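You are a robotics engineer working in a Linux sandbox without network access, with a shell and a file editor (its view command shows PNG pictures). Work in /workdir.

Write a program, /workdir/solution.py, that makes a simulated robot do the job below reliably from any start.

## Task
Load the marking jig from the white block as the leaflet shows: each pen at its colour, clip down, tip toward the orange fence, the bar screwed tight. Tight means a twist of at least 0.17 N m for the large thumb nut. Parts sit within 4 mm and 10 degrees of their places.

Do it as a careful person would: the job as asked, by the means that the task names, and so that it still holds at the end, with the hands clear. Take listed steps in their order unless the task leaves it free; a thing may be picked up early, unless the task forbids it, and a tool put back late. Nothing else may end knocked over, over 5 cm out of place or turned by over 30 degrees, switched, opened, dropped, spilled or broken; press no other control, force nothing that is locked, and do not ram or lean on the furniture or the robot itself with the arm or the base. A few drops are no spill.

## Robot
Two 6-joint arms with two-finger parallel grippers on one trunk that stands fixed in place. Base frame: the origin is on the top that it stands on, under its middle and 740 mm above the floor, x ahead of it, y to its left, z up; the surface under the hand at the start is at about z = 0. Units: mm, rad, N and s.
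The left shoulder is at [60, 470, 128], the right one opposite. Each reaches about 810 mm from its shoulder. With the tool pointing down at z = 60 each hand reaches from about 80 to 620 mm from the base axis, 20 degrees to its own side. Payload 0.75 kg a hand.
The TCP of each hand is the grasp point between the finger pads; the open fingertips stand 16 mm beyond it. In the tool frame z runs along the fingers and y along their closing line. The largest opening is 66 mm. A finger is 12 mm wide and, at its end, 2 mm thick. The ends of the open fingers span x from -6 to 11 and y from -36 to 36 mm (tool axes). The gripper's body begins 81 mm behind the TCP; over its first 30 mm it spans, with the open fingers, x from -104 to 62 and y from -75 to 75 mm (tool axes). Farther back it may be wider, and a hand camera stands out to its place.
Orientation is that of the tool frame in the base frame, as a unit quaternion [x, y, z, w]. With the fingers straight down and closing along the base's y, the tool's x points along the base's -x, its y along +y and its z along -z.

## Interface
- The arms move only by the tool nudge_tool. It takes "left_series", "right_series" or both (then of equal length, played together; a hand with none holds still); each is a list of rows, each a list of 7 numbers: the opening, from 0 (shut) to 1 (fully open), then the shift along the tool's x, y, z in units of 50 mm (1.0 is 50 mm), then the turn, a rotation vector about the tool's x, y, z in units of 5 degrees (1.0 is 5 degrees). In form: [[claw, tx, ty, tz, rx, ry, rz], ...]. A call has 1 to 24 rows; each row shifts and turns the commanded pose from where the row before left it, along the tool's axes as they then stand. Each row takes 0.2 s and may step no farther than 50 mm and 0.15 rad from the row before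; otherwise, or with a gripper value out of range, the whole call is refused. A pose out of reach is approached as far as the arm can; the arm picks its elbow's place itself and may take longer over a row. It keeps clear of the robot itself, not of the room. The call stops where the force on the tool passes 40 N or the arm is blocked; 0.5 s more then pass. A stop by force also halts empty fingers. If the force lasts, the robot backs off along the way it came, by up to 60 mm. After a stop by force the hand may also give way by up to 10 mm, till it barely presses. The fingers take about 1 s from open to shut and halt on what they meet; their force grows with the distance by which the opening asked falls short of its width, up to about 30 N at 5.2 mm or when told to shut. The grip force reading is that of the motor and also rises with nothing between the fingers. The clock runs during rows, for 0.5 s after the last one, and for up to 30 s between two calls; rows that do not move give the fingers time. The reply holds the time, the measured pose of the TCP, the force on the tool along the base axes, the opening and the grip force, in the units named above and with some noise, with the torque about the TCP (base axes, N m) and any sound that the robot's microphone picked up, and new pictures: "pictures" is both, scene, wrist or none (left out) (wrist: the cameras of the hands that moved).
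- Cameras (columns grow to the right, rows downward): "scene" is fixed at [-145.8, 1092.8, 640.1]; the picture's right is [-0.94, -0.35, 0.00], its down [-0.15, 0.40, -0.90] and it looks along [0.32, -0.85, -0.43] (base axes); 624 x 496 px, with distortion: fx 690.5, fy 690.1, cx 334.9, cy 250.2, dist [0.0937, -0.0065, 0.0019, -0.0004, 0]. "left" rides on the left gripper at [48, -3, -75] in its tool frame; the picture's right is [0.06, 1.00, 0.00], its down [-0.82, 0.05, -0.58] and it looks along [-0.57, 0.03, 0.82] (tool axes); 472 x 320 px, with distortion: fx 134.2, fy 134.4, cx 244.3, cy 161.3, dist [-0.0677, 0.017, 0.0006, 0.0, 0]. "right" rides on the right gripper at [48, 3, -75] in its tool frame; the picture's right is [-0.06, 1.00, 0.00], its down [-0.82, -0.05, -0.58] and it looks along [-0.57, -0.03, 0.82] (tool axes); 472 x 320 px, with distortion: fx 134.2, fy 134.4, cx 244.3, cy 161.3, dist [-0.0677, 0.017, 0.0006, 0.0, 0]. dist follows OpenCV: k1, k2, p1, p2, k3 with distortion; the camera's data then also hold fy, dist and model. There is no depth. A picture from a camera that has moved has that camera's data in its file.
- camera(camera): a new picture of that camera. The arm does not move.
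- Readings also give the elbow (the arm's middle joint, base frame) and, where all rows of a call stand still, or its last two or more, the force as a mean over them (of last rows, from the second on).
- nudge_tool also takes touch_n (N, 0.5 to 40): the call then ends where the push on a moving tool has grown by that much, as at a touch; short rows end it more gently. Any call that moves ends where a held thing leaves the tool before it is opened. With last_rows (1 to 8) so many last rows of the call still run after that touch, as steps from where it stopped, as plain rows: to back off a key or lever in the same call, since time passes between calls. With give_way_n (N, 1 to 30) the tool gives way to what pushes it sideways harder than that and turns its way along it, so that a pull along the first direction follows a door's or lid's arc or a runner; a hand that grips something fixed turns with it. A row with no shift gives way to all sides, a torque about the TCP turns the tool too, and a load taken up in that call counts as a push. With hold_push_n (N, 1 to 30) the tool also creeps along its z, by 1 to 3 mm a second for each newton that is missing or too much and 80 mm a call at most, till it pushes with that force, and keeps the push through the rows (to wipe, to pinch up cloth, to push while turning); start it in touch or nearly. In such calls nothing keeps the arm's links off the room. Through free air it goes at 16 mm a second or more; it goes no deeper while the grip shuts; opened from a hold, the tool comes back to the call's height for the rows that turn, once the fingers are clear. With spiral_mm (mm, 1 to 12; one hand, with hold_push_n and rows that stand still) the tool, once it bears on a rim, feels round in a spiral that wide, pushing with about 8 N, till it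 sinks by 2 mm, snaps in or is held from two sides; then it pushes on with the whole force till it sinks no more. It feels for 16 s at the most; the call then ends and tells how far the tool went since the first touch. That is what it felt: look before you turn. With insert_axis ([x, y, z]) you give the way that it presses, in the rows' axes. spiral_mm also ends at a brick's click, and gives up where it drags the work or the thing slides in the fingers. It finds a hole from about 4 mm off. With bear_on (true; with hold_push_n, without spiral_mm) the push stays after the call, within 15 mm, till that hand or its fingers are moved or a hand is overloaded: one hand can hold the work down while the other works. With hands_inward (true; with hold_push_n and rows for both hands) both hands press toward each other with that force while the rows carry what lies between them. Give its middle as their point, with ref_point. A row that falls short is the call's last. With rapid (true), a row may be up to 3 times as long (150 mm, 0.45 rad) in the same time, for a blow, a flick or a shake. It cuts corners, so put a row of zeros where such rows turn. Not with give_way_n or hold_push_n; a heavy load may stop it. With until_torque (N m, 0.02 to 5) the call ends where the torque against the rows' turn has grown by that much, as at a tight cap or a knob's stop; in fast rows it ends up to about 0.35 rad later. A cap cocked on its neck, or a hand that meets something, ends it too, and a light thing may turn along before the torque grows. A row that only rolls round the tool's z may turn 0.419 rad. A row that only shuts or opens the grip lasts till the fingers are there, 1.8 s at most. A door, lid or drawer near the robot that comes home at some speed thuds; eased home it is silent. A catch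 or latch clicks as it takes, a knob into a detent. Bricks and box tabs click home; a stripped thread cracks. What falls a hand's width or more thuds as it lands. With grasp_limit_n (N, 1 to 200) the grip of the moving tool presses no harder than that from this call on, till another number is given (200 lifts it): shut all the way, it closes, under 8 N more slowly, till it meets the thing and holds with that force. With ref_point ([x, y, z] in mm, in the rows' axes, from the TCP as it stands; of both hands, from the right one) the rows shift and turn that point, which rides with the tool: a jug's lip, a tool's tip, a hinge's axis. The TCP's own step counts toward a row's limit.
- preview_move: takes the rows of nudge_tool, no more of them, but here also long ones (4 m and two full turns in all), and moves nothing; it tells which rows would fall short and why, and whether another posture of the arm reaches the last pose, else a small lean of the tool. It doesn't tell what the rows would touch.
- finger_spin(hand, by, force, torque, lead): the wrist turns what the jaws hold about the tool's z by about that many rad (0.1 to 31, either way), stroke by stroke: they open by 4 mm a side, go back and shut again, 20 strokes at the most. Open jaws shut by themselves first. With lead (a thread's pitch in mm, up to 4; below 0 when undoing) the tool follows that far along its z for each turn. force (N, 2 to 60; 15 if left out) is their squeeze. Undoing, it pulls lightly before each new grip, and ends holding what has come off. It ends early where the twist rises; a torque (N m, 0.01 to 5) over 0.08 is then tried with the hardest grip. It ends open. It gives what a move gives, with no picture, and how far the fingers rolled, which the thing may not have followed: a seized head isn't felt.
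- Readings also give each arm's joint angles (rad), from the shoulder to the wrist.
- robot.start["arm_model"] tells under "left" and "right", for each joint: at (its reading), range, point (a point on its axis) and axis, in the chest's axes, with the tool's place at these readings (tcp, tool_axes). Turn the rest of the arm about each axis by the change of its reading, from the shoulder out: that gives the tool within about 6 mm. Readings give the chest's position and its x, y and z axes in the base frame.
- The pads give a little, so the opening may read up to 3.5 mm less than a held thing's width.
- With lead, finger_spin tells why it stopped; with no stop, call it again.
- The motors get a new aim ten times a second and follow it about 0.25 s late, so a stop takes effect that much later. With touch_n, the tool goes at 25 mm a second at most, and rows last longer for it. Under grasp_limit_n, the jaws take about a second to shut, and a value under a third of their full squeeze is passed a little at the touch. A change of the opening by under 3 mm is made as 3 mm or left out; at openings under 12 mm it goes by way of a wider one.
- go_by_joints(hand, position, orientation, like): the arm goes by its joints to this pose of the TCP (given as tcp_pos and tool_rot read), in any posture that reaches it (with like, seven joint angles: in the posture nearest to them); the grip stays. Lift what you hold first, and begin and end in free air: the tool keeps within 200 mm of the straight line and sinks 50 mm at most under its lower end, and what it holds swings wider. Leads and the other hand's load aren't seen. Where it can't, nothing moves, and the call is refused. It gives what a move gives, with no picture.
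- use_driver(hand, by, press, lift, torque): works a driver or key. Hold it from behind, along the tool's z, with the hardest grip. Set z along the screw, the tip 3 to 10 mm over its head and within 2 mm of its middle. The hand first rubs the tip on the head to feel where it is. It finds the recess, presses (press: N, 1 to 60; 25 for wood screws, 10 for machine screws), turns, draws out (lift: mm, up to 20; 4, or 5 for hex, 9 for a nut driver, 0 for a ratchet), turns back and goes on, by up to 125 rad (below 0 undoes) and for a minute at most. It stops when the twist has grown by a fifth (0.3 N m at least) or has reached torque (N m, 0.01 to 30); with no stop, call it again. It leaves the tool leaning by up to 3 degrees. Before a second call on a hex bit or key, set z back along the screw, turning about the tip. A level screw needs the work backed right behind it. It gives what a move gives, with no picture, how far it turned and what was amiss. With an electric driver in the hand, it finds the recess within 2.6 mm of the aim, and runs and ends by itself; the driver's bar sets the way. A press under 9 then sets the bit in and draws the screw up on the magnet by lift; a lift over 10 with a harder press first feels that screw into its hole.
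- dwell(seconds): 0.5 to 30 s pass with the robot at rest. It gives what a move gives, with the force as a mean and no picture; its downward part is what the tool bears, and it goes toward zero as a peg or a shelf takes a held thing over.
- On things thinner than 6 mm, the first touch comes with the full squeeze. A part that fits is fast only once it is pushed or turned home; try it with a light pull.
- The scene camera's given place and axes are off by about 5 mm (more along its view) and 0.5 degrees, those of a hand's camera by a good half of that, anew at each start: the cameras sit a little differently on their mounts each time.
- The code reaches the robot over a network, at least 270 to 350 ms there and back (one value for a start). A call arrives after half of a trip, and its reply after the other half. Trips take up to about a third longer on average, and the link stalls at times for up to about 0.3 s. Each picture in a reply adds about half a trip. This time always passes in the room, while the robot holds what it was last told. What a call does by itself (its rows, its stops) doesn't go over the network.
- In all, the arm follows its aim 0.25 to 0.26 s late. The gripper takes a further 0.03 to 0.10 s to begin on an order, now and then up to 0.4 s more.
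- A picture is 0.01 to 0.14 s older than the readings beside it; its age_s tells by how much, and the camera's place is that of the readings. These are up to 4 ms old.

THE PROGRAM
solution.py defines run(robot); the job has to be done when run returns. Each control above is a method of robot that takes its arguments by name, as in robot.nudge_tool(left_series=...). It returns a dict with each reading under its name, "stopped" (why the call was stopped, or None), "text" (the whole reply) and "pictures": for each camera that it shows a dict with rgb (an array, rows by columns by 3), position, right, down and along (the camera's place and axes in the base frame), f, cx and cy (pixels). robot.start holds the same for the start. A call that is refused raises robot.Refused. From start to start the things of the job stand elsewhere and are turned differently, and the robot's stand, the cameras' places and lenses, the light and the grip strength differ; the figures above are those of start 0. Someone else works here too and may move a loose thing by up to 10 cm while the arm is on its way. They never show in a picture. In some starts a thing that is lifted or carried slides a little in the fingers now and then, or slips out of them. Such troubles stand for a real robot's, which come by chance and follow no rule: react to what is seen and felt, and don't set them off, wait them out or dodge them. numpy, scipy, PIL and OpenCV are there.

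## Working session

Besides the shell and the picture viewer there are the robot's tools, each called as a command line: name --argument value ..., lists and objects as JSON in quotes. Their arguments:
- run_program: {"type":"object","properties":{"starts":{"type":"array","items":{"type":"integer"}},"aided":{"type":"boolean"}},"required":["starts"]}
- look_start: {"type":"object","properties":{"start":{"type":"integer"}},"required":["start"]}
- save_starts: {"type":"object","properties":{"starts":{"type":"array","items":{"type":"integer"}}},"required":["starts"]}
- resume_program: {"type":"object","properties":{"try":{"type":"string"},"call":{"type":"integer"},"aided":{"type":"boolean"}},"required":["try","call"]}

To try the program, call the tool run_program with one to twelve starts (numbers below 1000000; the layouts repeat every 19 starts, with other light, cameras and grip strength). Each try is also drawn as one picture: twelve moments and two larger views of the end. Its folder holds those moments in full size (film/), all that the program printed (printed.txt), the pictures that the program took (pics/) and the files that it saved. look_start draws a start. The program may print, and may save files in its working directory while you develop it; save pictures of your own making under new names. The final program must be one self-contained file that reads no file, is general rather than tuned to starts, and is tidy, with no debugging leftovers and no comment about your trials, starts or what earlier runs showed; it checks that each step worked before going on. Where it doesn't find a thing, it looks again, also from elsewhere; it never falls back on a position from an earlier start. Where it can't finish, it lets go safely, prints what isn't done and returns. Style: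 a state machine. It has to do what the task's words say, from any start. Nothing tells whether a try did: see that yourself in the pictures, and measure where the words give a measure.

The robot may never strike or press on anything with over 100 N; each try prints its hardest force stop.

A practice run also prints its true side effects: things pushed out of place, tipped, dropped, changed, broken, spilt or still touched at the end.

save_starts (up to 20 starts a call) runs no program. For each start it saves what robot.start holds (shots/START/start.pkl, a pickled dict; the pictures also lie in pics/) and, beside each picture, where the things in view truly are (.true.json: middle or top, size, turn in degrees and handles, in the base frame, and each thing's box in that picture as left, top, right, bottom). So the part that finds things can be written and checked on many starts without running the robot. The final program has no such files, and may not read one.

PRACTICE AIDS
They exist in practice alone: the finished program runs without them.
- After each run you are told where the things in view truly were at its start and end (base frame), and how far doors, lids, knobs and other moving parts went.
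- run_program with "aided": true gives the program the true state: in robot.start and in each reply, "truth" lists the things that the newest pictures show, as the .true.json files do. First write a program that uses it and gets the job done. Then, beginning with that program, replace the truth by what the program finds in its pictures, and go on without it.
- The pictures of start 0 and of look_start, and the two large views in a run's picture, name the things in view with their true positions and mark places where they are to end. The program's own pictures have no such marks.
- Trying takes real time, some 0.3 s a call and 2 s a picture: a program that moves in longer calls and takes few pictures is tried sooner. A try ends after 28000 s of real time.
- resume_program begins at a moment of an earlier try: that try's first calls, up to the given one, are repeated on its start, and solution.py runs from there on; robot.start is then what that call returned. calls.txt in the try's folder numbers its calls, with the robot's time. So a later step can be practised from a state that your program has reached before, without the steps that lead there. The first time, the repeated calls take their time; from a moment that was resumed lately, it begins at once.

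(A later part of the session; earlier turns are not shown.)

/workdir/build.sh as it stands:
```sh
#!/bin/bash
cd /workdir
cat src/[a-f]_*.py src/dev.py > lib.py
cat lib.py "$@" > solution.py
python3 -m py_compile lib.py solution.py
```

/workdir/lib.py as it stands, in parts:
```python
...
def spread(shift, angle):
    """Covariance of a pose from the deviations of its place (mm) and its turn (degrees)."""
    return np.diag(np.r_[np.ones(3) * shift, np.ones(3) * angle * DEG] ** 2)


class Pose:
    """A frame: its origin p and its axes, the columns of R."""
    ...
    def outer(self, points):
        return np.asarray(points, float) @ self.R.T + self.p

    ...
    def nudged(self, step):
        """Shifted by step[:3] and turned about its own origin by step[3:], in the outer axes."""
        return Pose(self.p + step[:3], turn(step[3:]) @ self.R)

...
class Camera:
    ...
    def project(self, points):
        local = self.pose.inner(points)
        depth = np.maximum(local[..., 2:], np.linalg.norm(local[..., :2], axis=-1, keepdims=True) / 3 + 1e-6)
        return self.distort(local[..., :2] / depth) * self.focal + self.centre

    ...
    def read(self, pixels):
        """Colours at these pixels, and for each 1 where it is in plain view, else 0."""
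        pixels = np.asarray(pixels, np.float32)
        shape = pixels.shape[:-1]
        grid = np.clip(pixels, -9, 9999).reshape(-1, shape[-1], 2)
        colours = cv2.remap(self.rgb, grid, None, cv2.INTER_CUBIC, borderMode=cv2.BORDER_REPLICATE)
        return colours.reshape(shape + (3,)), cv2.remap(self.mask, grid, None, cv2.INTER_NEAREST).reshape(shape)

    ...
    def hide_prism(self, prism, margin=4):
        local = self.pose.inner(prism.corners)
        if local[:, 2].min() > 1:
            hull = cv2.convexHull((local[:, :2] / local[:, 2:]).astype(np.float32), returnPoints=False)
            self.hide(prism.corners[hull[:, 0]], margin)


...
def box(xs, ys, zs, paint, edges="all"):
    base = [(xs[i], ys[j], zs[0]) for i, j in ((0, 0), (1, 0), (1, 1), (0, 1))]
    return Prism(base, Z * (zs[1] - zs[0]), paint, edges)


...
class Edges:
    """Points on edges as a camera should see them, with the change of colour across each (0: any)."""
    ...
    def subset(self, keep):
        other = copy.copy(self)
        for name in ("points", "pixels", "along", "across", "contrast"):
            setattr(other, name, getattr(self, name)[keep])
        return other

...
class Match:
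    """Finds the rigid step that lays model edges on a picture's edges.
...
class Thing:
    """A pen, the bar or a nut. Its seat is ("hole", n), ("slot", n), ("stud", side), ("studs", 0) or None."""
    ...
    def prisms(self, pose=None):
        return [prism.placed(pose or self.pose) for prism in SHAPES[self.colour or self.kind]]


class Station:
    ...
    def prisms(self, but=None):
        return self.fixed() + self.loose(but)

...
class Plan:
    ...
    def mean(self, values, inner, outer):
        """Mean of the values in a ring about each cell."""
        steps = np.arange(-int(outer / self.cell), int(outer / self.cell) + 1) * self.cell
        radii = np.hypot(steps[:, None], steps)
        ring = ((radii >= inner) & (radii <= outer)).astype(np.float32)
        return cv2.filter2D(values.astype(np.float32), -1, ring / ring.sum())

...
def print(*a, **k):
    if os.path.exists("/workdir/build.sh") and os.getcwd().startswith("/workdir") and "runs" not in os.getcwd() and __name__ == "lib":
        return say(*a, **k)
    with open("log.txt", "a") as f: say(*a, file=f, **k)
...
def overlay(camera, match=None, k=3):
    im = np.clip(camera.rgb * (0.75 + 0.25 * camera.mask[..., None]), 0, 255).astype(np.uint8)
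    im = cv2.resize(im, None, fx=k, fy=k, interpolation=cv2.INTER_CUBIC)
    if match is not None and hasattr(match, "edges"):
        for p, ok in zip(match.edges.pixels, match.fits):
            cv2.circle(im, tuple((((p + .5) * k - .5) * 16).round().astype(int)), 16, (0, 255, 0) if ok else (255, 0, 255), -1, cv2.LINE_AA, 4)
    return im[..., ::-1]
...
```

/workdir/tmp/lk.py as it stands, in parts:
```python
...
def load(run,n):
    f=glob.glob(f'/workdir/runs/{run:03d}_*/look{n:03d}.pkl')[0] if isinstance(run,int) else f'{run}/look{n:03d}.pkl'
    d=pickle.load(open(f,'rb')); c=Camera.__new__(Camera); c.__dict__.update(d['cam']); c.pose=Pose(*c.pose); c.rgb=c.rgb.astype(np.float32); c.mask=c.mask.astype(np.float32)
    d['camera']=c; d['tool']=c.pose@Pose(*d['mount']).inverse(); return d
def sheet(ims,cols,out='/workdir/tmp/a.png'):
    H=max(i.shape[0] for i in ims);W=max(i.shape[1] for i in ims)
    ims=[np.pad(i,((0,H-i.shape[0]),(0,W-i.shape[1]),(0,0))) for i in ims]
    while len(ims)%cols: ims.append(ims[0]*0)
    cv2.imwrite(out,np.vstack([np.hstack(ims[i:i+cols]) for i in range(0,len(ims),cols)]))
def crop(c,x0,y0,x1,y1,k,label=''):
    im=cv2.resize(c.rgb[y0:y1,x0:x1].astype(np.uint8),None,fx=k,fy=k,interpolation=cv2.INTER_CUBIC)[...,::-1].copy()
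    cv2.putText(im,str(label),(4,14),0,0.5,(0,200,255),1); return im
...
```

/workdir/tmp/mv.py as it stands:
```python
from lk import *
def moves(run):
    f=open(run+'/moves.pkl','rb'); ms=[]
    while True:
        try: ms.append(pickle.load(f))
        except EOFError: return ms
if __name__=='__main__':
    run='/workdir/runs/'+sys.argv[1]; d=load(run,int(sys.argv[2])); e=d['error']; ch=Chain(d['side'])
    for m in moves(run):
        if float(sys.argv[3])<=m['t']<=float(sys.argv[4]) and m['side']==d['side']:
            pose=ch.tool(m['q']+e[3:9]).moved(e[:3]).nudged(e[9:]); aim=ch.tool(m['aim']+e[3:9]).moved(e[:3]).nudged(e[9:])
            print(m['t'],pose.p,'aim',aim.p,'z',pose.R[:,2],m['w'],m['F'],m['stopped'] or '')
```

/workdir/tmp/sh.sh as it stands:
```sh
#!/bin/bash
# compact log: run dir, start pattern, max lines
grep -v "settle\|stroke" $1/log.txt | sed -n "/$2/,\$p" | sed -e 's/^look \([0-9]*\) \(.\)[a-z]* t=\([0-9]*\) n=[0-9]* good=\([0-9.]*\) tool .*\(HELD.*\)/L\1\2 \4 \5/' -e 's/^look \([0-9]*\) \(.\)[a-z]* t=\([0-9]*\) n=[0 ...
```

```bash
cd /workdir && sed -n 1,20p runs/020_start67/log.txt; grep -h "  survey" runs/0[12]*/log.txt | sed 's/.*\] \[/[/' | sort | uniq -c | sort -rn | head -5; for d in runs/01[4-9]* runs/020*; do echo -n "$d "; grep -h "  survey" $d/log.txt | head -1| sed 's/.*\] \[/[/'; done; cd tmp; python3 - <<'E'
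from lk import *
run='/workdir/runs/020_start67'
sheet([crop(load(run,n)['camera'],0,0,472,320,1.6,n) for n in (1,2,7,10)],2)
E
```

```text
== wake_up t 0.0 calls 0 cpu 1 
== find_station t 2.2 calls 2 cpu 1 
look 1 right t=6 n=415 good=0.93 tool [ -5.6 -41.6   2.5] [ 5.  -1.   0.7] 
look 2 left t=9 n=520 good=0.85 tool [  3.1 -51.1   1.5] [ 1.8 -2.5 -0.1] 
== read_strip t 9.2 calls 6 cpu 14 
look 3 left t=27 n=702 good=0.87 tool [ 0.5 -0.2 -0.5] [-0.  -0.  -0.2] 
look 4 left t=30 n=651 good=0.91 tool [-0.3 -0.1 -0.1] [-0. -0. -0.] 
== read_block t 29.8 calls 11 cpu 15 
look 5 left t=36 n=211 good=0.63 tool [-2.6  1.3 -2. ] [ 0.7 -0.2 -0.4] 
look 6 left t=39 n=206 good=0.63 tool [-0.2 -0.  -0. ] [ 0.2  0.1 -0.1] 
   colours ['blue', 'blue', 'blue', 'red', 'red', 'green', 'green', 'black', 'grey', 'grey'] dict_values([['red', 'red'], ['blue', 'blue'], ['black'], ['blue', 'blue'], ['green', 'green'], ['blue', 'blue'], ['green', 'green'], ['grey', 'grey'], ['red', 'red'], ['grey', 'grey']])
== survey t 38.9 calls 15 cpu 17 
look 7 right t=48 n=230 good=0.87 tool [ 1.3 -2.3 -0.1] [-0.4  0.3 -0.1] 
   bar [ 494.52 -113.65    5.82] 71 0.9
look 8 right t=54 n=422 good=0.85 tool [ 1.3 -2.4  0.2] [0.  0.1 0.1] 
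look 9 left t=61 n=546 good=0.78 tool [1.2 0.2 1.7] [-0.1  0.5  0.2] 
look 10 left t=66 n=374 good=0.81 tool [-1.3 -0.9 -1.1] [0.4 0.2 0.1] 
   survey [('bar', array([ 495., -114.,    6.])), ('nut', array([109.,  42.,   8.])), ('nut', array([422.,  49.,   8.]))] [466.   0.   0.]
== turn_pen t 66.3 calls 25 cpu 21 2
look 11 left t=72 n=448 good=0.92 tool [ 0.2 -0.9  0.3] [0.2 0.2 0. ] 
      6 [466.   0.   0.]
      2 [507.46  65.16  -3.51]
      2 [507.46  62.45  -3.52]
      2 [495.2   76.34  -3.6 ]
      1 [516.52  29.51  -4.13]
runs/014_start29 runs/014_start30 runs/014_start31 runs/014_start32 runs/014_start33 runs/014_start34 runs/014_start35 runs/014_start36 runs/014_start37 runs/015_start40 [508.13  52.65   1.21]
runs/015_start41 [495.33  76.2   -3.37]
runs/016_start42 [494.75 139.42   1.02]
runs/016_start43 [466.   0.   0.]
runs/016_start44 [504.88  63.03   1.74]
runs/016_start45 [494.14  57.52   0.29]
runs/016_start46 [498.15  17.74  -3.44]
runs/016_start47 [484.38 -18.07   0.  ]
runs/017_start47 runs/018_start36 [501.75  86.1    0.72]
runs/018_start41 [495.2   76.34  -3.6 ]
runs/018_start47 [484.19 -17.73   0.58]
runs/019_start48 [466.   0.   0.]
runs/019_start49 [511.21 108.97   1.17]
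runs/019_start50 [516.52  29.51  -4.13]
runs/019_start51 [501.4   66.05  -3.47]
runs/020_start57 [507.41  15.27  -3.01]
runs/020_start58 [482.06  14.06   1.02]
runs/020_start59 [510.76  56.63  -1.46]
runs/020_start61 [494.64 137.86   1.05]
runs/020_start62 [484.19  -8.58  -3.61]
runs/020_start63 [505.58  62.57   0.35]
runs/020_start65 [498.08  17.88  -3.5 ]
runs/020_start67 [466.   0.   0.]
runs/020_start69 [516.5   29.78  -3.75]
runs/020_start71 [506.59  -1.94   0.65]
runs/020_start72 [514.51  25.52   0.72]
runs/020_start73 [507.36  37.13   0.32]
```

View /workdir/tmp/a.png

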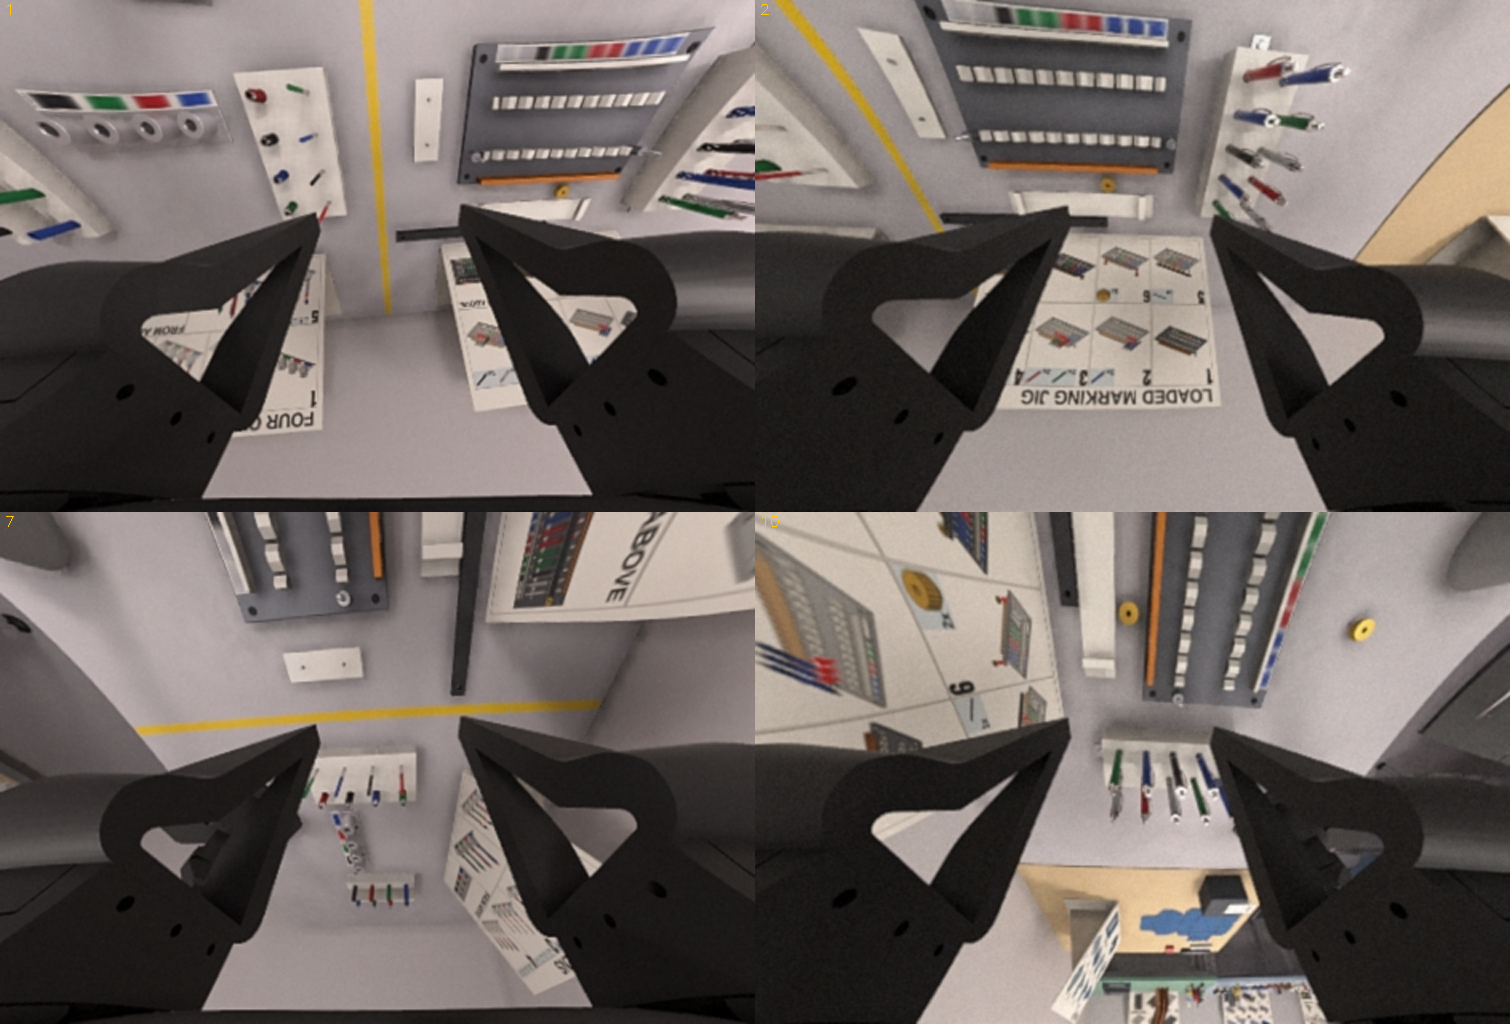

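```bash
cd /workdir/tmp && cat > e9.py <<'E'
from lk import *
import lib
def easel(camera, others):
    camera = copy.copy(camera)
    for prism in others + [box((300, 478), (-140, 140), (15, 16), "white"), box((300, 456), (205, 305), (47, 48), "white")]:
        camera.hide_prism(prism, 2)
    corners = np.array([(0, -210, 1), (0, 210, 1), (193, 210, 265), (193, -210, 265), (0, -210, 1)])
    points = np.vstack([np.linspace(a, b, 42)[1:-1] for a, b in zip(corners, corners[1:])])
    directions = np.repeat(np.diff(corners, axis=0), 40, 0)
    def fit(start):
        def view(step, _):
            pose = start.nudged(step)
            edges = Edges(camera, pose.outer(points), directions @ pose.R.T)
            inward = camera.project(pose.outer(0.99 * points + 0.01 * points.mean(0))) - edges.pixels
            edges.contrast = np.sign((inward * edges.across).sum(1))[:, None] * np.array([1, 0.8, -0.3])
            return edges.subset(camera.read(edges.pixels)[1] > 0), pose.p
        match = Match(view, spread((14, 30, 1), (0.3, 0.5, 3)), 30)
        return start.nudged(match.step), match
    return [fit(Pose((505, y, 0))) for y in (-60,-20, 20, 60, 100, 140)],camera
ims=[]
for run,ns in (('020_start67',(2,7,10)),('016_start43',(2,7,10))):
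    for n in ns:
        d=load('/workdir/runs/'+run,n); c=d['camera']
        bars=[Thing('bar',Pose(p,R)).prisms()[:1] for k,p,R,*_ in load('/workdir/runs/'+run,11)['things'] if k=='bar'][0]
        fits,cam=easel(c,bars)
        print(run,n,[(p.p.round(),m.count,round(m.good,2)) for p,m in fits], [(t['name'],t['centre'],t['yaw']) for t in d['truth'] if 'leaf' in t['name']])
        p,m=max(fits,key=lambda f:f[1].good); ims.append(overlay(cam,m,1.3) if 0 else overlay(cam,m,2)[::1])
sheet([cv2.resize(i,None,fx=.7,fy=.7,interpolation=cv2.INTER_AREA) for i in ims],3)
E
python3 e9.py
```

```text
020_start67 2 [(array([519.,  38.,  -4.]), 94, np.float64(0.64)), (array([482.,  15.,  -0.]), 76, np.float64(0.86)), (array([483.,  16.,  -0.]), 76, np.float64(0.87)), (array([483.,  16.,  -0.]), 76, np.float64(0.86)), (array([483.,  17.,  -1.]), 76, np.float64(0.84)), (array([482., 221.,  -0.]), 81, np.float64(0.38))] []
020_start67 7 [(array([523., -53.,   0.]), 48, np.float64(0.27)), (array([524.,  30.,   0.]), 33, np.float64(1.0)), (array([505.,  30.,  -0.]), 25, np.float64(0.96)), (array([505.,  30.,   0.]), 25, np.float64(0.96)), (array([505.,  80.,  -0.]), 20, np.float64(0.15)), (array([505., 140.,   0.]), 0, 0.0)] []
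020_start67 10 [(array([528., -80.,   0.]), 46, np.float64(0.74)), (array([524., -36.,   0.]), 40, np.float64(0.55)), (array([523., -59.,   0.]), 46, np.float64(0.43)), (array([524.,  60.,   0.]), 21, np.float64(1.0)), (array([524., 100.,   0.]), 29, np.float64(0.76)), (array([524., 140.,   0.]), 37, np.float64(0.59))] []
016_start43 2 [(array([492.,  -1.,   0.]), 102, np.float64(0.43)), (array([492.,  -1.,   0.]), 102, np.float64(0.44)), (array([491.,  -1.,   0.]), 99, np.float64(0.41)), (array([491.,  -1.,   0.]), 99, np.float64(0.42)), (array([488., 102.,  -0.]), 68, np.float64(0.34)), (array([554.,  35.,   0.]), 94, np.float64(0.12))] []
016_start43 7 [(array([496.,  -6.,  -0.]), 42, np.float64(0.9)), (array([496.,  -6.,  -0.]), 43, np.float64(0.91)), (array([496.,  -6.,  -0.]), 43, np.float64(0.91)), (array([491.,  17.,  -0.]), 39, np.float64(0.44)), (array([489., 102.,  -0.]), 16, np.float64(0.56)), (array([505., 140.,   0.]), 0, 0.0)] []
016_start43 10 [(array([ 495., -116.,    0.]), 103, np.float64(0.5)), (array([491., -10.,   1.]), 79, np.float64(0.48)), (array([491.,  -3.,   0.]), 74, np.float64(0.49)), (array([487.,  92.,  -0.]), 77, np.float64(0.36)), (array([487.,  92.,  -0.]), 77, np.float64(0.35)), (array([484., 189.,  -0.]), 110, np.float64(0.21))] [('leaflet', array([587.,  -2., 133.]), -88.0)]
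```

View /workdir/tmp/a.png

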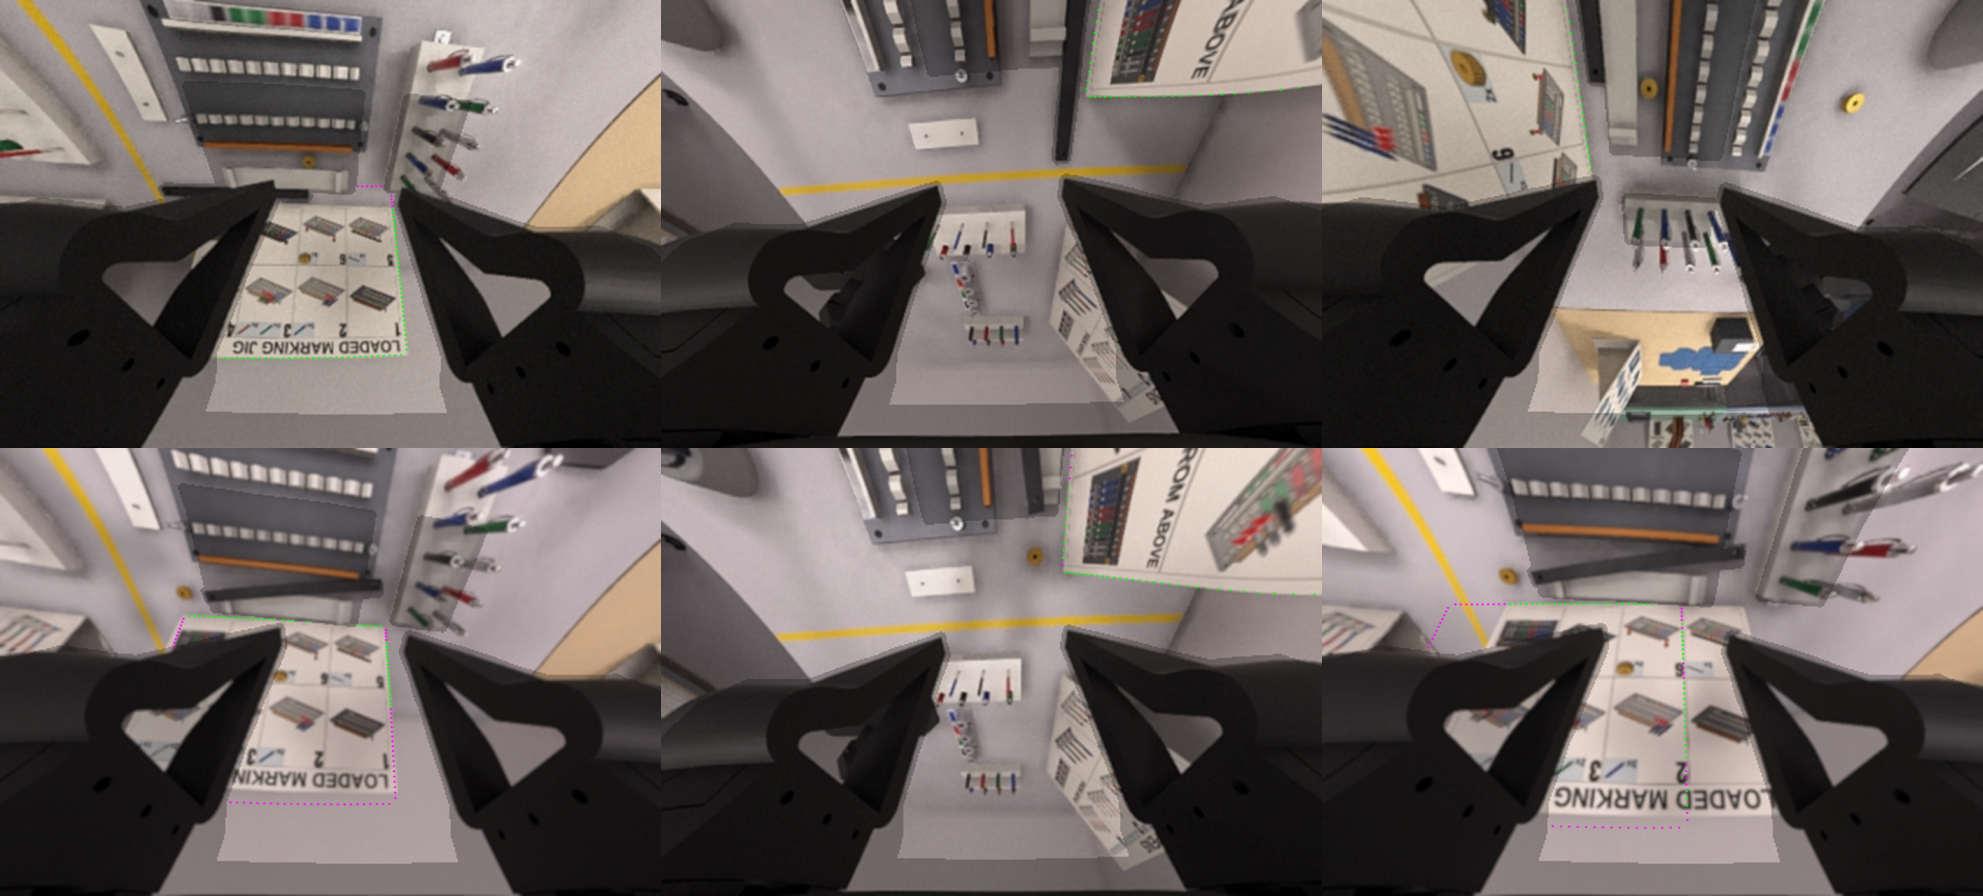

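```bash
cd /workdir && tmp/sh.sh runs/020_start69 "lift_nut" 40; echo; tmp/sh.sh runs/014_start31 "lift_nut" 30; cd tmp; python3 - <<'E'
from mv import *
ms=moves('/workdir/runs/020_start69')
for m in ms:
    if 'reach' in m['text'] or m['stopped']: print(m['t'],m['side'],m['q'],m['aim'],m['text'])
E
```

```text
== lift_nut t 851.5 |L95r 0.91| nut plan [ 65.3 -86.51 7.5 ] [0. 0. 1.] right False [ 0. 0. -1.] [-0.71 0.71 0. ] 44|L96r 0.93| nut shift [-0.23 -0.07 0. ]|lift_nut: the right hand fell short of its aim
== recover t 888.9 
== lift_nut t 898.5 |L97r 0.91| nut plan [ 65.32 -86.58 7.5 ] [0. 0. 1.] right False [ 0. 0. -1.] [-0.71 0.71 0. ] 44|L98r 0.94| nut shift [-0.35 -0. 0. ]|lift_nut: the right hand fell short of its aim
== recover t 927.6 
== lift_nut t 937.0 |L99r 0.91| nut plan [ 65.5 -86.67 7.5 ] [0. 0. 1.] right False [ 0. 0. -1.] [-0.71 0.71 0. ] 44|L100r 0.94| nut shift [-0.5 -0.07 0. ]|lift_nut: the right hand fell short of its aim
== recover t 965.7 
== lift_nut t 975.2 |L101r 0.92| nut plan [ 65.23 -86.49 7.5 ] [0. 0. 1.] right False [ 0. 0. -1.] [-0.71 0.71 0. ] 44|L102r 0.93| nut shift [-0.21 -0.03 0. ]|lift_nut: the right hand fell short of its aim
== recover t 1003.5 
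== lift_nut t 1013.0 |L103r 0.91| nut plan [ 65.17 -86.59 7.5 ] [0. 0. 1.] right False [ 0. 0. -1.] [-0.71 0.71 0. ] 44|L104r 0.94| nut shift [-0.21 0.04 0. ]|lift_nut: the right hand fell short of its aim
== recover t 1042.1 
== lift_nut t 1051.8 |L105r 0.91| nut plan [ 65.43 -86.5 7.5 ] [0. 0. 1.] right False [ 0. 0. -1.] [-0.71 0.71 0. ] 44|L106r 0.95| nut shift [-0.53 0.07 0. ]|
```

```bash
cd /workdir && grep -n "88[0-9]\.\|87[0-9]\." runs/020_start69/calls.txt | cut -c1-260 | tail -12; ls runs | tr '\n' ' '; cd tmp; python3 mv.py 020_start69 96 870 900; python3 - <<'E'
from mv import *
ms=moves('/workdir/runs/020_start69')
for m in ms:
    if 875<m['t']<890: print(m['t'],m['side'],m['q'],m['aim'],repr(m['text']))
E
```

```text
365:365 870.0 s nudge_tool
366:366 870.4 s camera
367:367 879.0 s nudge_tool
368:368 884.6 s nudge_tool
369:369 885.0 s camera
370:370 887.8 s nudge_tool
371:371 888.9 s go_by_joints
002_start1 003_start6 004_start3 005_start3 006_start3 006_start5 007_start0 007_start10 007_start12 007_start17 007_start3 007_start5 008_start14 008_start18 008_start3 008_start5 009_start18 010_start3 011_start3 012_start14 012_start2 012_start3 012_start5 013_start19 013_start20 013_start21 013_start22 013_start23 013_start24 013_start25 013_start26 013_start27 013_start28 014_start29 014_start30 014_start31 014_start32 014_start33 014_start34 014_start35 014_start36 014_start37 015_start40 015_start41 016_start42 016_start43 016_start44 016_start45 016_start46 016_start47 017_start47 018_start36 018_start41 018_start47 019_start48 019_start49 019_start50 019_start51 020_start57 020_start58 020_start59 020_start61 020_start62 020_start63 020_start65 020_start67 020_start69 020_start71 020_start72 020_start73 870.0 [  61.42 -134.03  100.58] aim [  60.53 -133.53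  111.02] z [-0.  0. -1.] 65.7 [-0.5, 3.8, -1.7] 
879.0 [  96.11 -178.4   204.31] aim [  95.51 -179.74  214.96] z [-0.08  0.09 -0.99] 43.7 [-0.7, 4.0, -1.3] 
884.6 [ 67.83 -88.    60.7 ] aim [ 65.77 -82.99  62.99] z [-0.    0.01 -1.  ] 43.7 [1.2, -3.7, 1.5] 
887.8 [ 67.28 -88.78  29.41] aim [ 65.75 -88.07  18.97] z [-0.  0. -1.] 43.7 [0.3, 1.2, 2.9] 
892.5 [ 67.31 -89.26  29.91] aim [ 66.82 -85.16  44.82] z [-0.    0.01 -1.  ] 43.7 [-0.7, 5.3, -3.3] 
897.2 [ 250.65 -347.19  301.97] aim [ 248.69 -351.69  307.06] z [ 0.    0.01 -1.  ] 43.7 [0.9, 1.5, -1.4] 
879.0 right [ 1.59 -0.28  1.95  0.09  1.35 -0.27] [ 1.59 -0.31  1.94  0.09  1.35 -0.26] "]\nright_elbow: [60.0, -496.9, 433.1]\nright joints allow a turn about the tool's z of: [3.316, -2.793]\nchest position: [0.0, -0.0, 128.1]\nchest axes: [[1.0, 0.0, 0.0], [0.0, 1.0, 0.0], [0.0, 0.0, 1.0]]"
884.6 right [1.7  0.21 1.87 0.01 1.01 2.53] [1.7  0.22 1.86 0.01 1.01 2.54] "]\nright_elbow: [44.9, -350.0, 408.9]\nright joints allow a turn about the tool's z of: [0.524, -0.524]\nchest position: [0.0, -0.0, 128.1]\nchest axes: [[1.0, 0.0, 0.0], [0.0, 1.0, 0.0], [0.0, 0.0, 1.0]]"
887.8 right [1.7  0.27 1.91 0.01 0.92 2.53] [1.7  0.29 1.92 0.01 0.89 2.54] "ot's body; short by 3.0 mm and 0.0 rad)\nright joints allow a turn about the tool's z of: [0.524, 0.0]\nchest position: [0.0, -0.0, 128.1]\nchest axes: [[1.0, 0.0, 0.0], [0.0, 1.0, 0.0], [0.0, 0.0, 1.0]]"
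```

```bash
cd /workdir && grep -n -B8 -A6 "STOP" runs/020_start62/log.txt | grep -v "settle" | grep -A12 -B12 "force" | cut -c1-190 | head -60; echo ======; grep -n "STOP" runs/020_start71/log.txt runs/020_start72/log.txt | cut -c1-200
```

```text
288-   stroke 1 False True 0.89 58.23 [ 0.58  0.91 67.76] 23.9 [-0.25, 0.3, 0.01]
295-   stroke 2 False True 0.887 57.34 [-0.07 -3.74 64.74] 23.4 [0.21, -0.1, 0.04]
296:      STOP 933.5 stopped in row 14 (right hand): the force on the tool passed its limit at 48 N (the readings are from after the stop); the commanded pose is now the measured one
297-screw_nut: stopped in row 14 (right hand): the force on the tool passed its limit at 48 N (the readings are from after the stop); the commanded pose is now the measured one
298-== recover t 934.5 calls 416 cpu 112 
299-== screw_nut t 948.0 calls 421 cpu 113 
300-look 105 right t=951 n=326 good=0.92 tool [ 0.2  0.2 -0.1] [-0.  -0.  -0.1] 
301-   height 57.25471484943155 57.34278605392308
302-look 106 right t=957 n=297 good=0.93 tool [-0.6 -0.3 -0.1] [-0.   0.2  0.6] 
--
314-   stroke 1 False True 0.884 55.49 [ 1.13  3.7  65.95] 22.9 [-0.17, 0.32, 0.01]
318-   stroke 2 False True 0.89 54.7 [ 0.43  0.67 66.98] 23.1 [-0.08, 0.21, 0.03]
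322:      STOP 1030.4 stopped in row 6 (right hand): the torque grew by the amount asked; the commanded pose is now the measured one
323-   stroke 3 False False 0.543 54.7 [-0.41 -0.56 65.7 ] 23.4 [0.25, -0.13, -0.02]
324-look 107 right t=1034 n=270 good=0.93 tool [-0.8  0.4 -0.1] [ 0.1 -0.2  0.2] 
325-   height 54.30170684943057 54.7
======
runs/020_start71/log.txt:284:      STOP 887.3 stopped in row 7 (right hand): the held thing left the tool; the commanded pose is now the measured one
runs/020_start71/log.txt:333:      STOP 1030.2 stopped in row 8 (right hand): the force on the tool passed its limit at 63 N (the readings are from after the stop); the commanded pose is now the measu
runs/020_start71/log.txt:347:      STOP 1066.0 stopped in row 24 (right hand): the torque grew by the amount asked; the commanded pose is now the measured one
runs/020_start71/log.txt:357:      STOP 1081.8 stopped in row 5 (right hand): the torque grew by the amount asked; the commanded pose is now the measured one
runs/020_start71/log.txt:458:      STOP 1371.9 stopped in row 8 (left hand): the torque grew by the amount asked; the commanded pose is now the measured one
runs/020_start71/log.txt:468:      STOP 1391.4 stopped in row 17 (left hand): the torque grew by the amount asked; the commanded pose is now the measured one
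runs/020_start72/log.txt:289:      STOP 872.1 stopped in row 10 (right hand): the force on the tool passed its limit at 50 N (the readings are from after the stop); the commanded pose is now the measu
runs/020_start72/log.txt:383:      STOP 1108.6 stopped in row 24 (right hand): the torque grew by the amount asked; the commanded pose is now the measured one
runs/020_start72/log.txt:393:      STOP 1127.3 stopped in row 12 (right hand): the torque grew by the amount asked; the commanded pose is now the measured one
runs/020_start72/log.txt:558:      STOP 1602.7 stopped in row 9 (left hand): the torque grew by the amount asked; the commanded pose is now the measured one
runs/020_start72/log.txt:566:      STOP 1616.2 stopped in row 7 (left hand): the torque grew by the amount asked; the commanded pose is now the measured one
```

```bash
cd /workdir && sed -n 272,297p runs/020_start62/log.txt | cut -c1-170; echo; sed -n 312,334p runs/020_start71/log.txt | cut -c1-170;  echo; sed -n 276,300p runs/020_start72/log.txt | cut -c1-170; cd tmp; python3 mv.py 020_start62 104 895 935 | tail -22
```

```text
== screw_nut t 873.8 calls 383 cpu 112 
look 104 right t=878 n=291 good=0.92 tool [-0.7 -0.2 -0.1] [-0.   0.3  0.3] 
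   height 60.00831304082614 60.5
      settle [1.7 1.2 2.8] -> [ 0.1 -0.4 -1.9] [-0.3  0.1 -0.4]
      settle [ 0.1 -0.4 -1.9] -> [-0.7 -0.8 -1.3] [-0.4  0.1 -0.5]
      settle [-0.7 -0.8 -1.3] -> [1.8 3.  4.2] [ 0.4 -0.4 -0.5]
      settle [1.8 3.  4.2] -> [ 0.4  1.3 -2.1] [-0.2  0.  -0.5]
      settle [ 0.4  1.3 -2.1] -> [-1.5 -1.4  0.6] [-0.7  0.3 -0.5]
      settle [-1.5 -1.4  0.6] -> [-0.1 -1.5 -2.9] [-0.6  0.2 -0.6]
   stroke 0 False True 0.889 59.12 [ 0.37  1.36 75.81] 23.4 [-0.15, 0.12, 0.04]
      settle [-0.4 -2.3 -7.2] -> [1.7 1.9 2.9] [ 0.4 -0.3 -0.5]
      settle [1.7 1.9 2.9] -> [-1.7 -0.8 -2.3] [-0.2  0.1 -0.5]
      settle [-1.7 -0.8 -2.3] -> [1.6 2.2 3.6] [ 0.3 -0.6 -0.4]
      settle [1.6 2.2 3.6] -> [-0.2 -0.7 -1.6] [-0.4 -0.1 -0.5]
      settle [-0.2 -0.7 -1.6] -> [1.8 2.8 2.5] [ 0.3 -0.5 -0.5]
      settle [1.8 2.8 2.5] -> [ 0.7 -0.7  2.5] [-0.4 -0.1 -0.5]
   stroke 1 False True 0.89 58.23 [ 0.58  0.91 67.76] 23.9 [-0.25, 0.3, 0.01]
      settle [-1.5 -3.5  2.3] -> [0.9 1.2 1.4] [-0.2 -0.  -0.6]
      settle [0.9 1.2 1.4] -> [-0.3  0.7  2. ] [ 0.  -0.  -0.3]
      settle [-0.3  0.7  2. ] -> [-0.7  0.6 -2.5] [-0.1 -0.1 -0.4]
      settle [-0.7  0.6 -2.5] -> [0.9 1.6 2.9] [ 0.3 -0.2 -0.5]
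      settle [0.9 1.6 2.9] -> [-1.2 -1.7 -3.2] [-0.7  0.3 -0.4]
      settle [-1.2 -1.7 -3.2] -> [2.8 3.3 4. ] [ 0.8 -0.5 -0.5]
   stroke 2 False True 0.887 57.34 [-0.07 -3.74 64.74] 23.4 [0.21, -0.1, 0.04]
      STOP 933.5 stopped in row 14 (right hand): the force on the tool passed its limit at 48 N (the readings are from after the stop); the commanded pose is now the meas
screw_nut: stopped in row 14 (right hand): the force on the tool passed its limit at 48 N (the readings are from after the stop); the commanded pose is now the measured o

   stroke 0 False True 0.889 59.31 [ 0.58  1.38 72.  ] 23.8 [0.03, 0.14, 0.01]
      settle [-0.7  0.6 -2.6] -> [ 1.3 -0.   1.2] [ 0.  -0.1 -0.9]
      settle [ 1.3 -0.   1.2] -> [-0.1  0.3 -1.6] [-0.3  0.2 -0.2]
      settle [-0.1  0.3 -1.6] -> [-0.3  0.1  0.6] [-0.3 -0.1  0.1]
   stroke 1 False True 0.886 58.42 [ 0.32  0.94 69.15] 23.2 [-0.12, -0.07, 0.09]
      settle [-2.4 -0.9  0.6] -> [ 0.1  0.4 -1.7] [-0.3 -0.  -0.3]
      settle [ 0.1  0.4 -1.7] -> [ 2.3 -0.6  0.5] [ 0.1 -0.2 -0.4]
      settle [ 2.3 -0.6  0.5] -> [0.8 0.5 0.5] [ 0.  -0.2 -0.3]
   stroke 2 False True 0.889 57.53 [ 0.17 -0.39 67.99] 23.8 [-0.14, 0.23, 0.1]
      settle [-1.6  0.3  0.5] -> [ 0.8 -0.3 -0.8] [ 0.  -0.1 -0.7]
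   stroke 3 False True 0.891 56.64 [ 0.09  0.02 69.67] 23.8 [-0.01, 0.21, 0.01]
look 103 right t=988 n=299 good=0.86 tool [ 0.2 -0.2  0.1] [-0.1 -0.  -0.1] 
   height 55.71112182621751 56.63974748107331
      settle [ 3.3  1.2 -3.7] -> [0.3 1.  2.3] [ 0.4 -0.2 -0.6]
      settle [0.3 1.  2.3] -> [-0.9 -0.5 -1.5] [-0.3  0.1 -0.6]
      settle [-0.9 -0.5 -1.5] -> [1.1 1.8 2.4] [-0.  -0.1 -0.6]
      settle [1.1 1.8 2.4] -> [1.8 2.5 2.7] [ 0.3 -0.4 -0.6]
      settle [1.8 2.5 2.7] -> [ 0.2  0.5 -1. ] [-0.4  0.1 -0.2]
   stroke 4 False True 0.889 54.82 [ 0.43  0.92 69.21] 23.2 [0.26, -0.06, 0.01]
      settle [-1.7 -2.8 -6.3] -> [0.6 0.2 0.1] [-0.3  0.  -0.6]
   stroke 5 False True 0.893 54.7 [-0.11 -0.14 64.27] 23.8 [-0.07, 0.03, 0.02]
      STOP 1030.2 stopped in row 8 (right hand): the force on the tool passed its limit at 63 N (the readings are from after the stop); the commanded pose is now the meas
screw_nut: stopped in row 8 (right hand): the force on the tool passed its limit at 63 N (the readings are from after the stop); the commanded pose is now the measured on

      settle [-4.5  5.5  4. ] -> [-4.4  5.8  3.6] [0.9 0.2 0.3]
      settle [-4.4  5.8  3.6] -> [-4.2  5.4  2.9] [ 0.7 -0.1  0.5]
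   bar height 11.7 [-3.4, -14.9, 31.0]
look 97 right t=858 n=369 good=0.87 tool [-0.2  0.  -0. ] [ 0.  -0.1  0. ] HELD bar [-6.39  0.6  -8.57] tilt 6 yaw -88.0
   watch right [-0.03 -0.   -0.11 -0.39  0.02  0.7 ] 47 0.47 at [348.22  -4.69  64.91]
look 98 left t=792 n=395 good=0.57 tool [ 0.3 -0.3 -1.1] [0.1 0.1 0. ] 
   watch left [ 0.44 -1.13  0.83 -1.68  0.11  0.49] 48 0.42 at [348.66  -5.81  65.73]
      settle [-1.7  5.8  8.3] -> [-1.8  5.9  8.1] [ 1.2  0.5 -0.8]
      settle [-1.8  5.9  8.1] -> [-1.5  5.7  7.8] [ 1.2  0.3 -0.6]
      settle [-1.5  5.7  7.8] -> [-1.5  5.7  7.4] [ 1.1  0.2 -0.5]
      settle [-1.5  5.7  7.4] -> [-1.6  5.6  7. ] [ 1.   0.2 -0.5]
      settle [-1.6  5.6  7. ] -> [-1.7  5.3  6.4] [ 0.9 -0.1 -0.1]
      settle [-1.7  5.3  6.4] -> [-1.4  4.6  5.4] [ 0.8 -0.3  0.2]
      STOP 872.1 stopped in row 10 (right hand): the force on the tool passed its limit at 50 N (the readings are from after the stop); the commanded pose is now the meas
lay_bar: stopped in row 10 (right hand): the force on the tool passed its limit at 50 N (the readings are from after the stop); the commanded pose is now the measured one
== recover t 873.1 calls 396 cpu 108 
== put_bar_aside t 875.4 calls 397 cpu 108 
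== lift_bar t 888.7 calls 403 cpu 108 
look 99 left t=897 n=432 good=0.78 tool [-0.4  1.7  0.1] [ 0.2 -0.1  0.1] 
   bar [461.81 -10.8   21.09] 113 0.96
   bar plan right (np.float64(1.0), 0, 0.5235987755982988, 0.0) 36
look 100 right t=907 n=470 good=0.72 tool [-0.1 -0.1 -0.1] [-0. -0.  0.] 
   bar [461.47 -10.79  22.08] 130 0.95
      settle [ 1.6 -1.5  4.9] -> [ 3.   0.9 -2.3] [-0.3  0.1  0.1]
      settle [ 3.   0.9 -2.3] -> [-1.5  1.2  1.4] [-0.7  0.6  0.8]
896.7 [ 348.2  -144.53   77.92] aim [ 350.19 -140.39   96.27] z [ 0.02  0.02 -1.  ] 36.4 [1.8, 2.1, -2.1] 
897.9 [ 346.07 -148.69   67.77] aim [ 347.58 -149.09   68.32] z [ 0.   -0.01 -1.  ] 36.4 [-0.3, 1.2, 1.7] 
899.2 [ 349.43 -146.     72.96] aim [ 352.24 -142.46   94.34] z [ 0.01  0.   -1.  ] 36.4 [1.4, 2.7, -2.2] 
900.4 [ 346.13 -148.97   67.11] aim [ 345.4  -146.38   68.31] z [-0.01 -0.01 -1.  ] 36.4 [-0.4, -1.9, 1.4] 
901.6 [ 347.98 -146.06   72.28] aim [ 349.69 -140.68   94.34] z [ 0.    0.01 -1.  ] 36.4 [0.1, 0.4, -4.5] 
902.9 [ 345.98 -149.58   68.2 ] aim [ 345.54 -147.21   68.3 ] z [-0. -0. -1.] 36.4 [1.2, 0.0, 2.4] 
904.1 [ 347.09 -146.08   68.23] aim [ 349.85 -140.42   73.02] z [ 0.    0.01 -1.  ] 36.4 [-2.5, -5.3, 0.5] 
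905.5 [ 348.5  -146.62   68.83] aim [ 349.85 -140.42   73.02] z [ 0.01  0.01 -1.  ] 23.9 [-3.9, -8.1, 0.0] 
909.1 [ 347.84 -145.99   67.78] aim [ 349.85 -140.42   73.02] z [ 0. -0. -1.] 23.9 [-3.1, -5.6, 5.0] 
910.5 [ 348.66 -144.64   67.77] aim [ 349.85 -140.42   73.02] z [ 0.01  0.01 -1.  ] 35.9 [-1.4, -3.8, 0.0] 
914.2 [ 349.22 -143.26   67.49] aim [ 349.85 -140.42   73.02] z [ 0.01  0.01 -1.  ] 35.9 [-1.9, -3.6, 0.5] 
915.4 [ 346.87 -147.94   68.38] aim [ 348.51 -147.59   87.53] z [ 0.  0. -1.] 35.9 [3.9, 6.4, -1.1] 
916.6 [ 348.03 -147.45   67.79] aim [ 350.11 -145.1    72.89] z [ 0. -0. -1.] 35.9 [-4.5, -5.6, -0.6] 
917.8 [ 348.42 -147.33   72.26] aim [ 351.61 -142.77   93.37] z [ 0.  0. -1.] 35.9 [-0.2, 0.8, -4.5] 
919.1 [ 346.88 -148.32   66.89] aim [ 346.73 -145.58   67.44] z [ 0. -0. -1.] 35.9 [0.2, 1.8, 2.2] 
920.3 [ 348.96 -145.08   72.95] aim [ 350.57 -139.54   93.52] z [ 0.01  0.01 -1.  ] 35.9 [0.3, 0.3, -4.6] 
921.5 [ 344.93 -150.05   65.83] aim [ 345.1  -148.16   67.41] z [-0.   -0.01 -1.  ] 35.9 [-1.7, -3.7, 0.2] 
922.9 [ 344.34 -149.72   65.75] aim [ 345.1  -148.16   67.41] z [-0.01 -0.01 -1.  ] 23.4 [-0.3, 0.2, 6.1] 
927.7 [ 347.19 -150.63   64.75] aim [ 345.1  -148.16   67.41] z [-0.01 -0.02 -1.  ] 23.4 [-1.6, -2.2, 8.1] 
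929.5 [ 345.86 -151.21   63.35] aim [ 345.1  -148.16   67.41] z [-0.01 -0.02 -1.  ] 36.4 [-0.1, 0.2, 1.3] 
933.5 [ 362.85 -148.72   63.46] aim [ 345.1  -148.16   67.41] z [ 0.03  0.01 -1.  ] 36.7 [-2.6, 1.9, -0.6] stopped in row 14 (right hand): the force on the tool passed its limit at 48 N (the readings are from after the stop); the commanded pose is now the measured one
```

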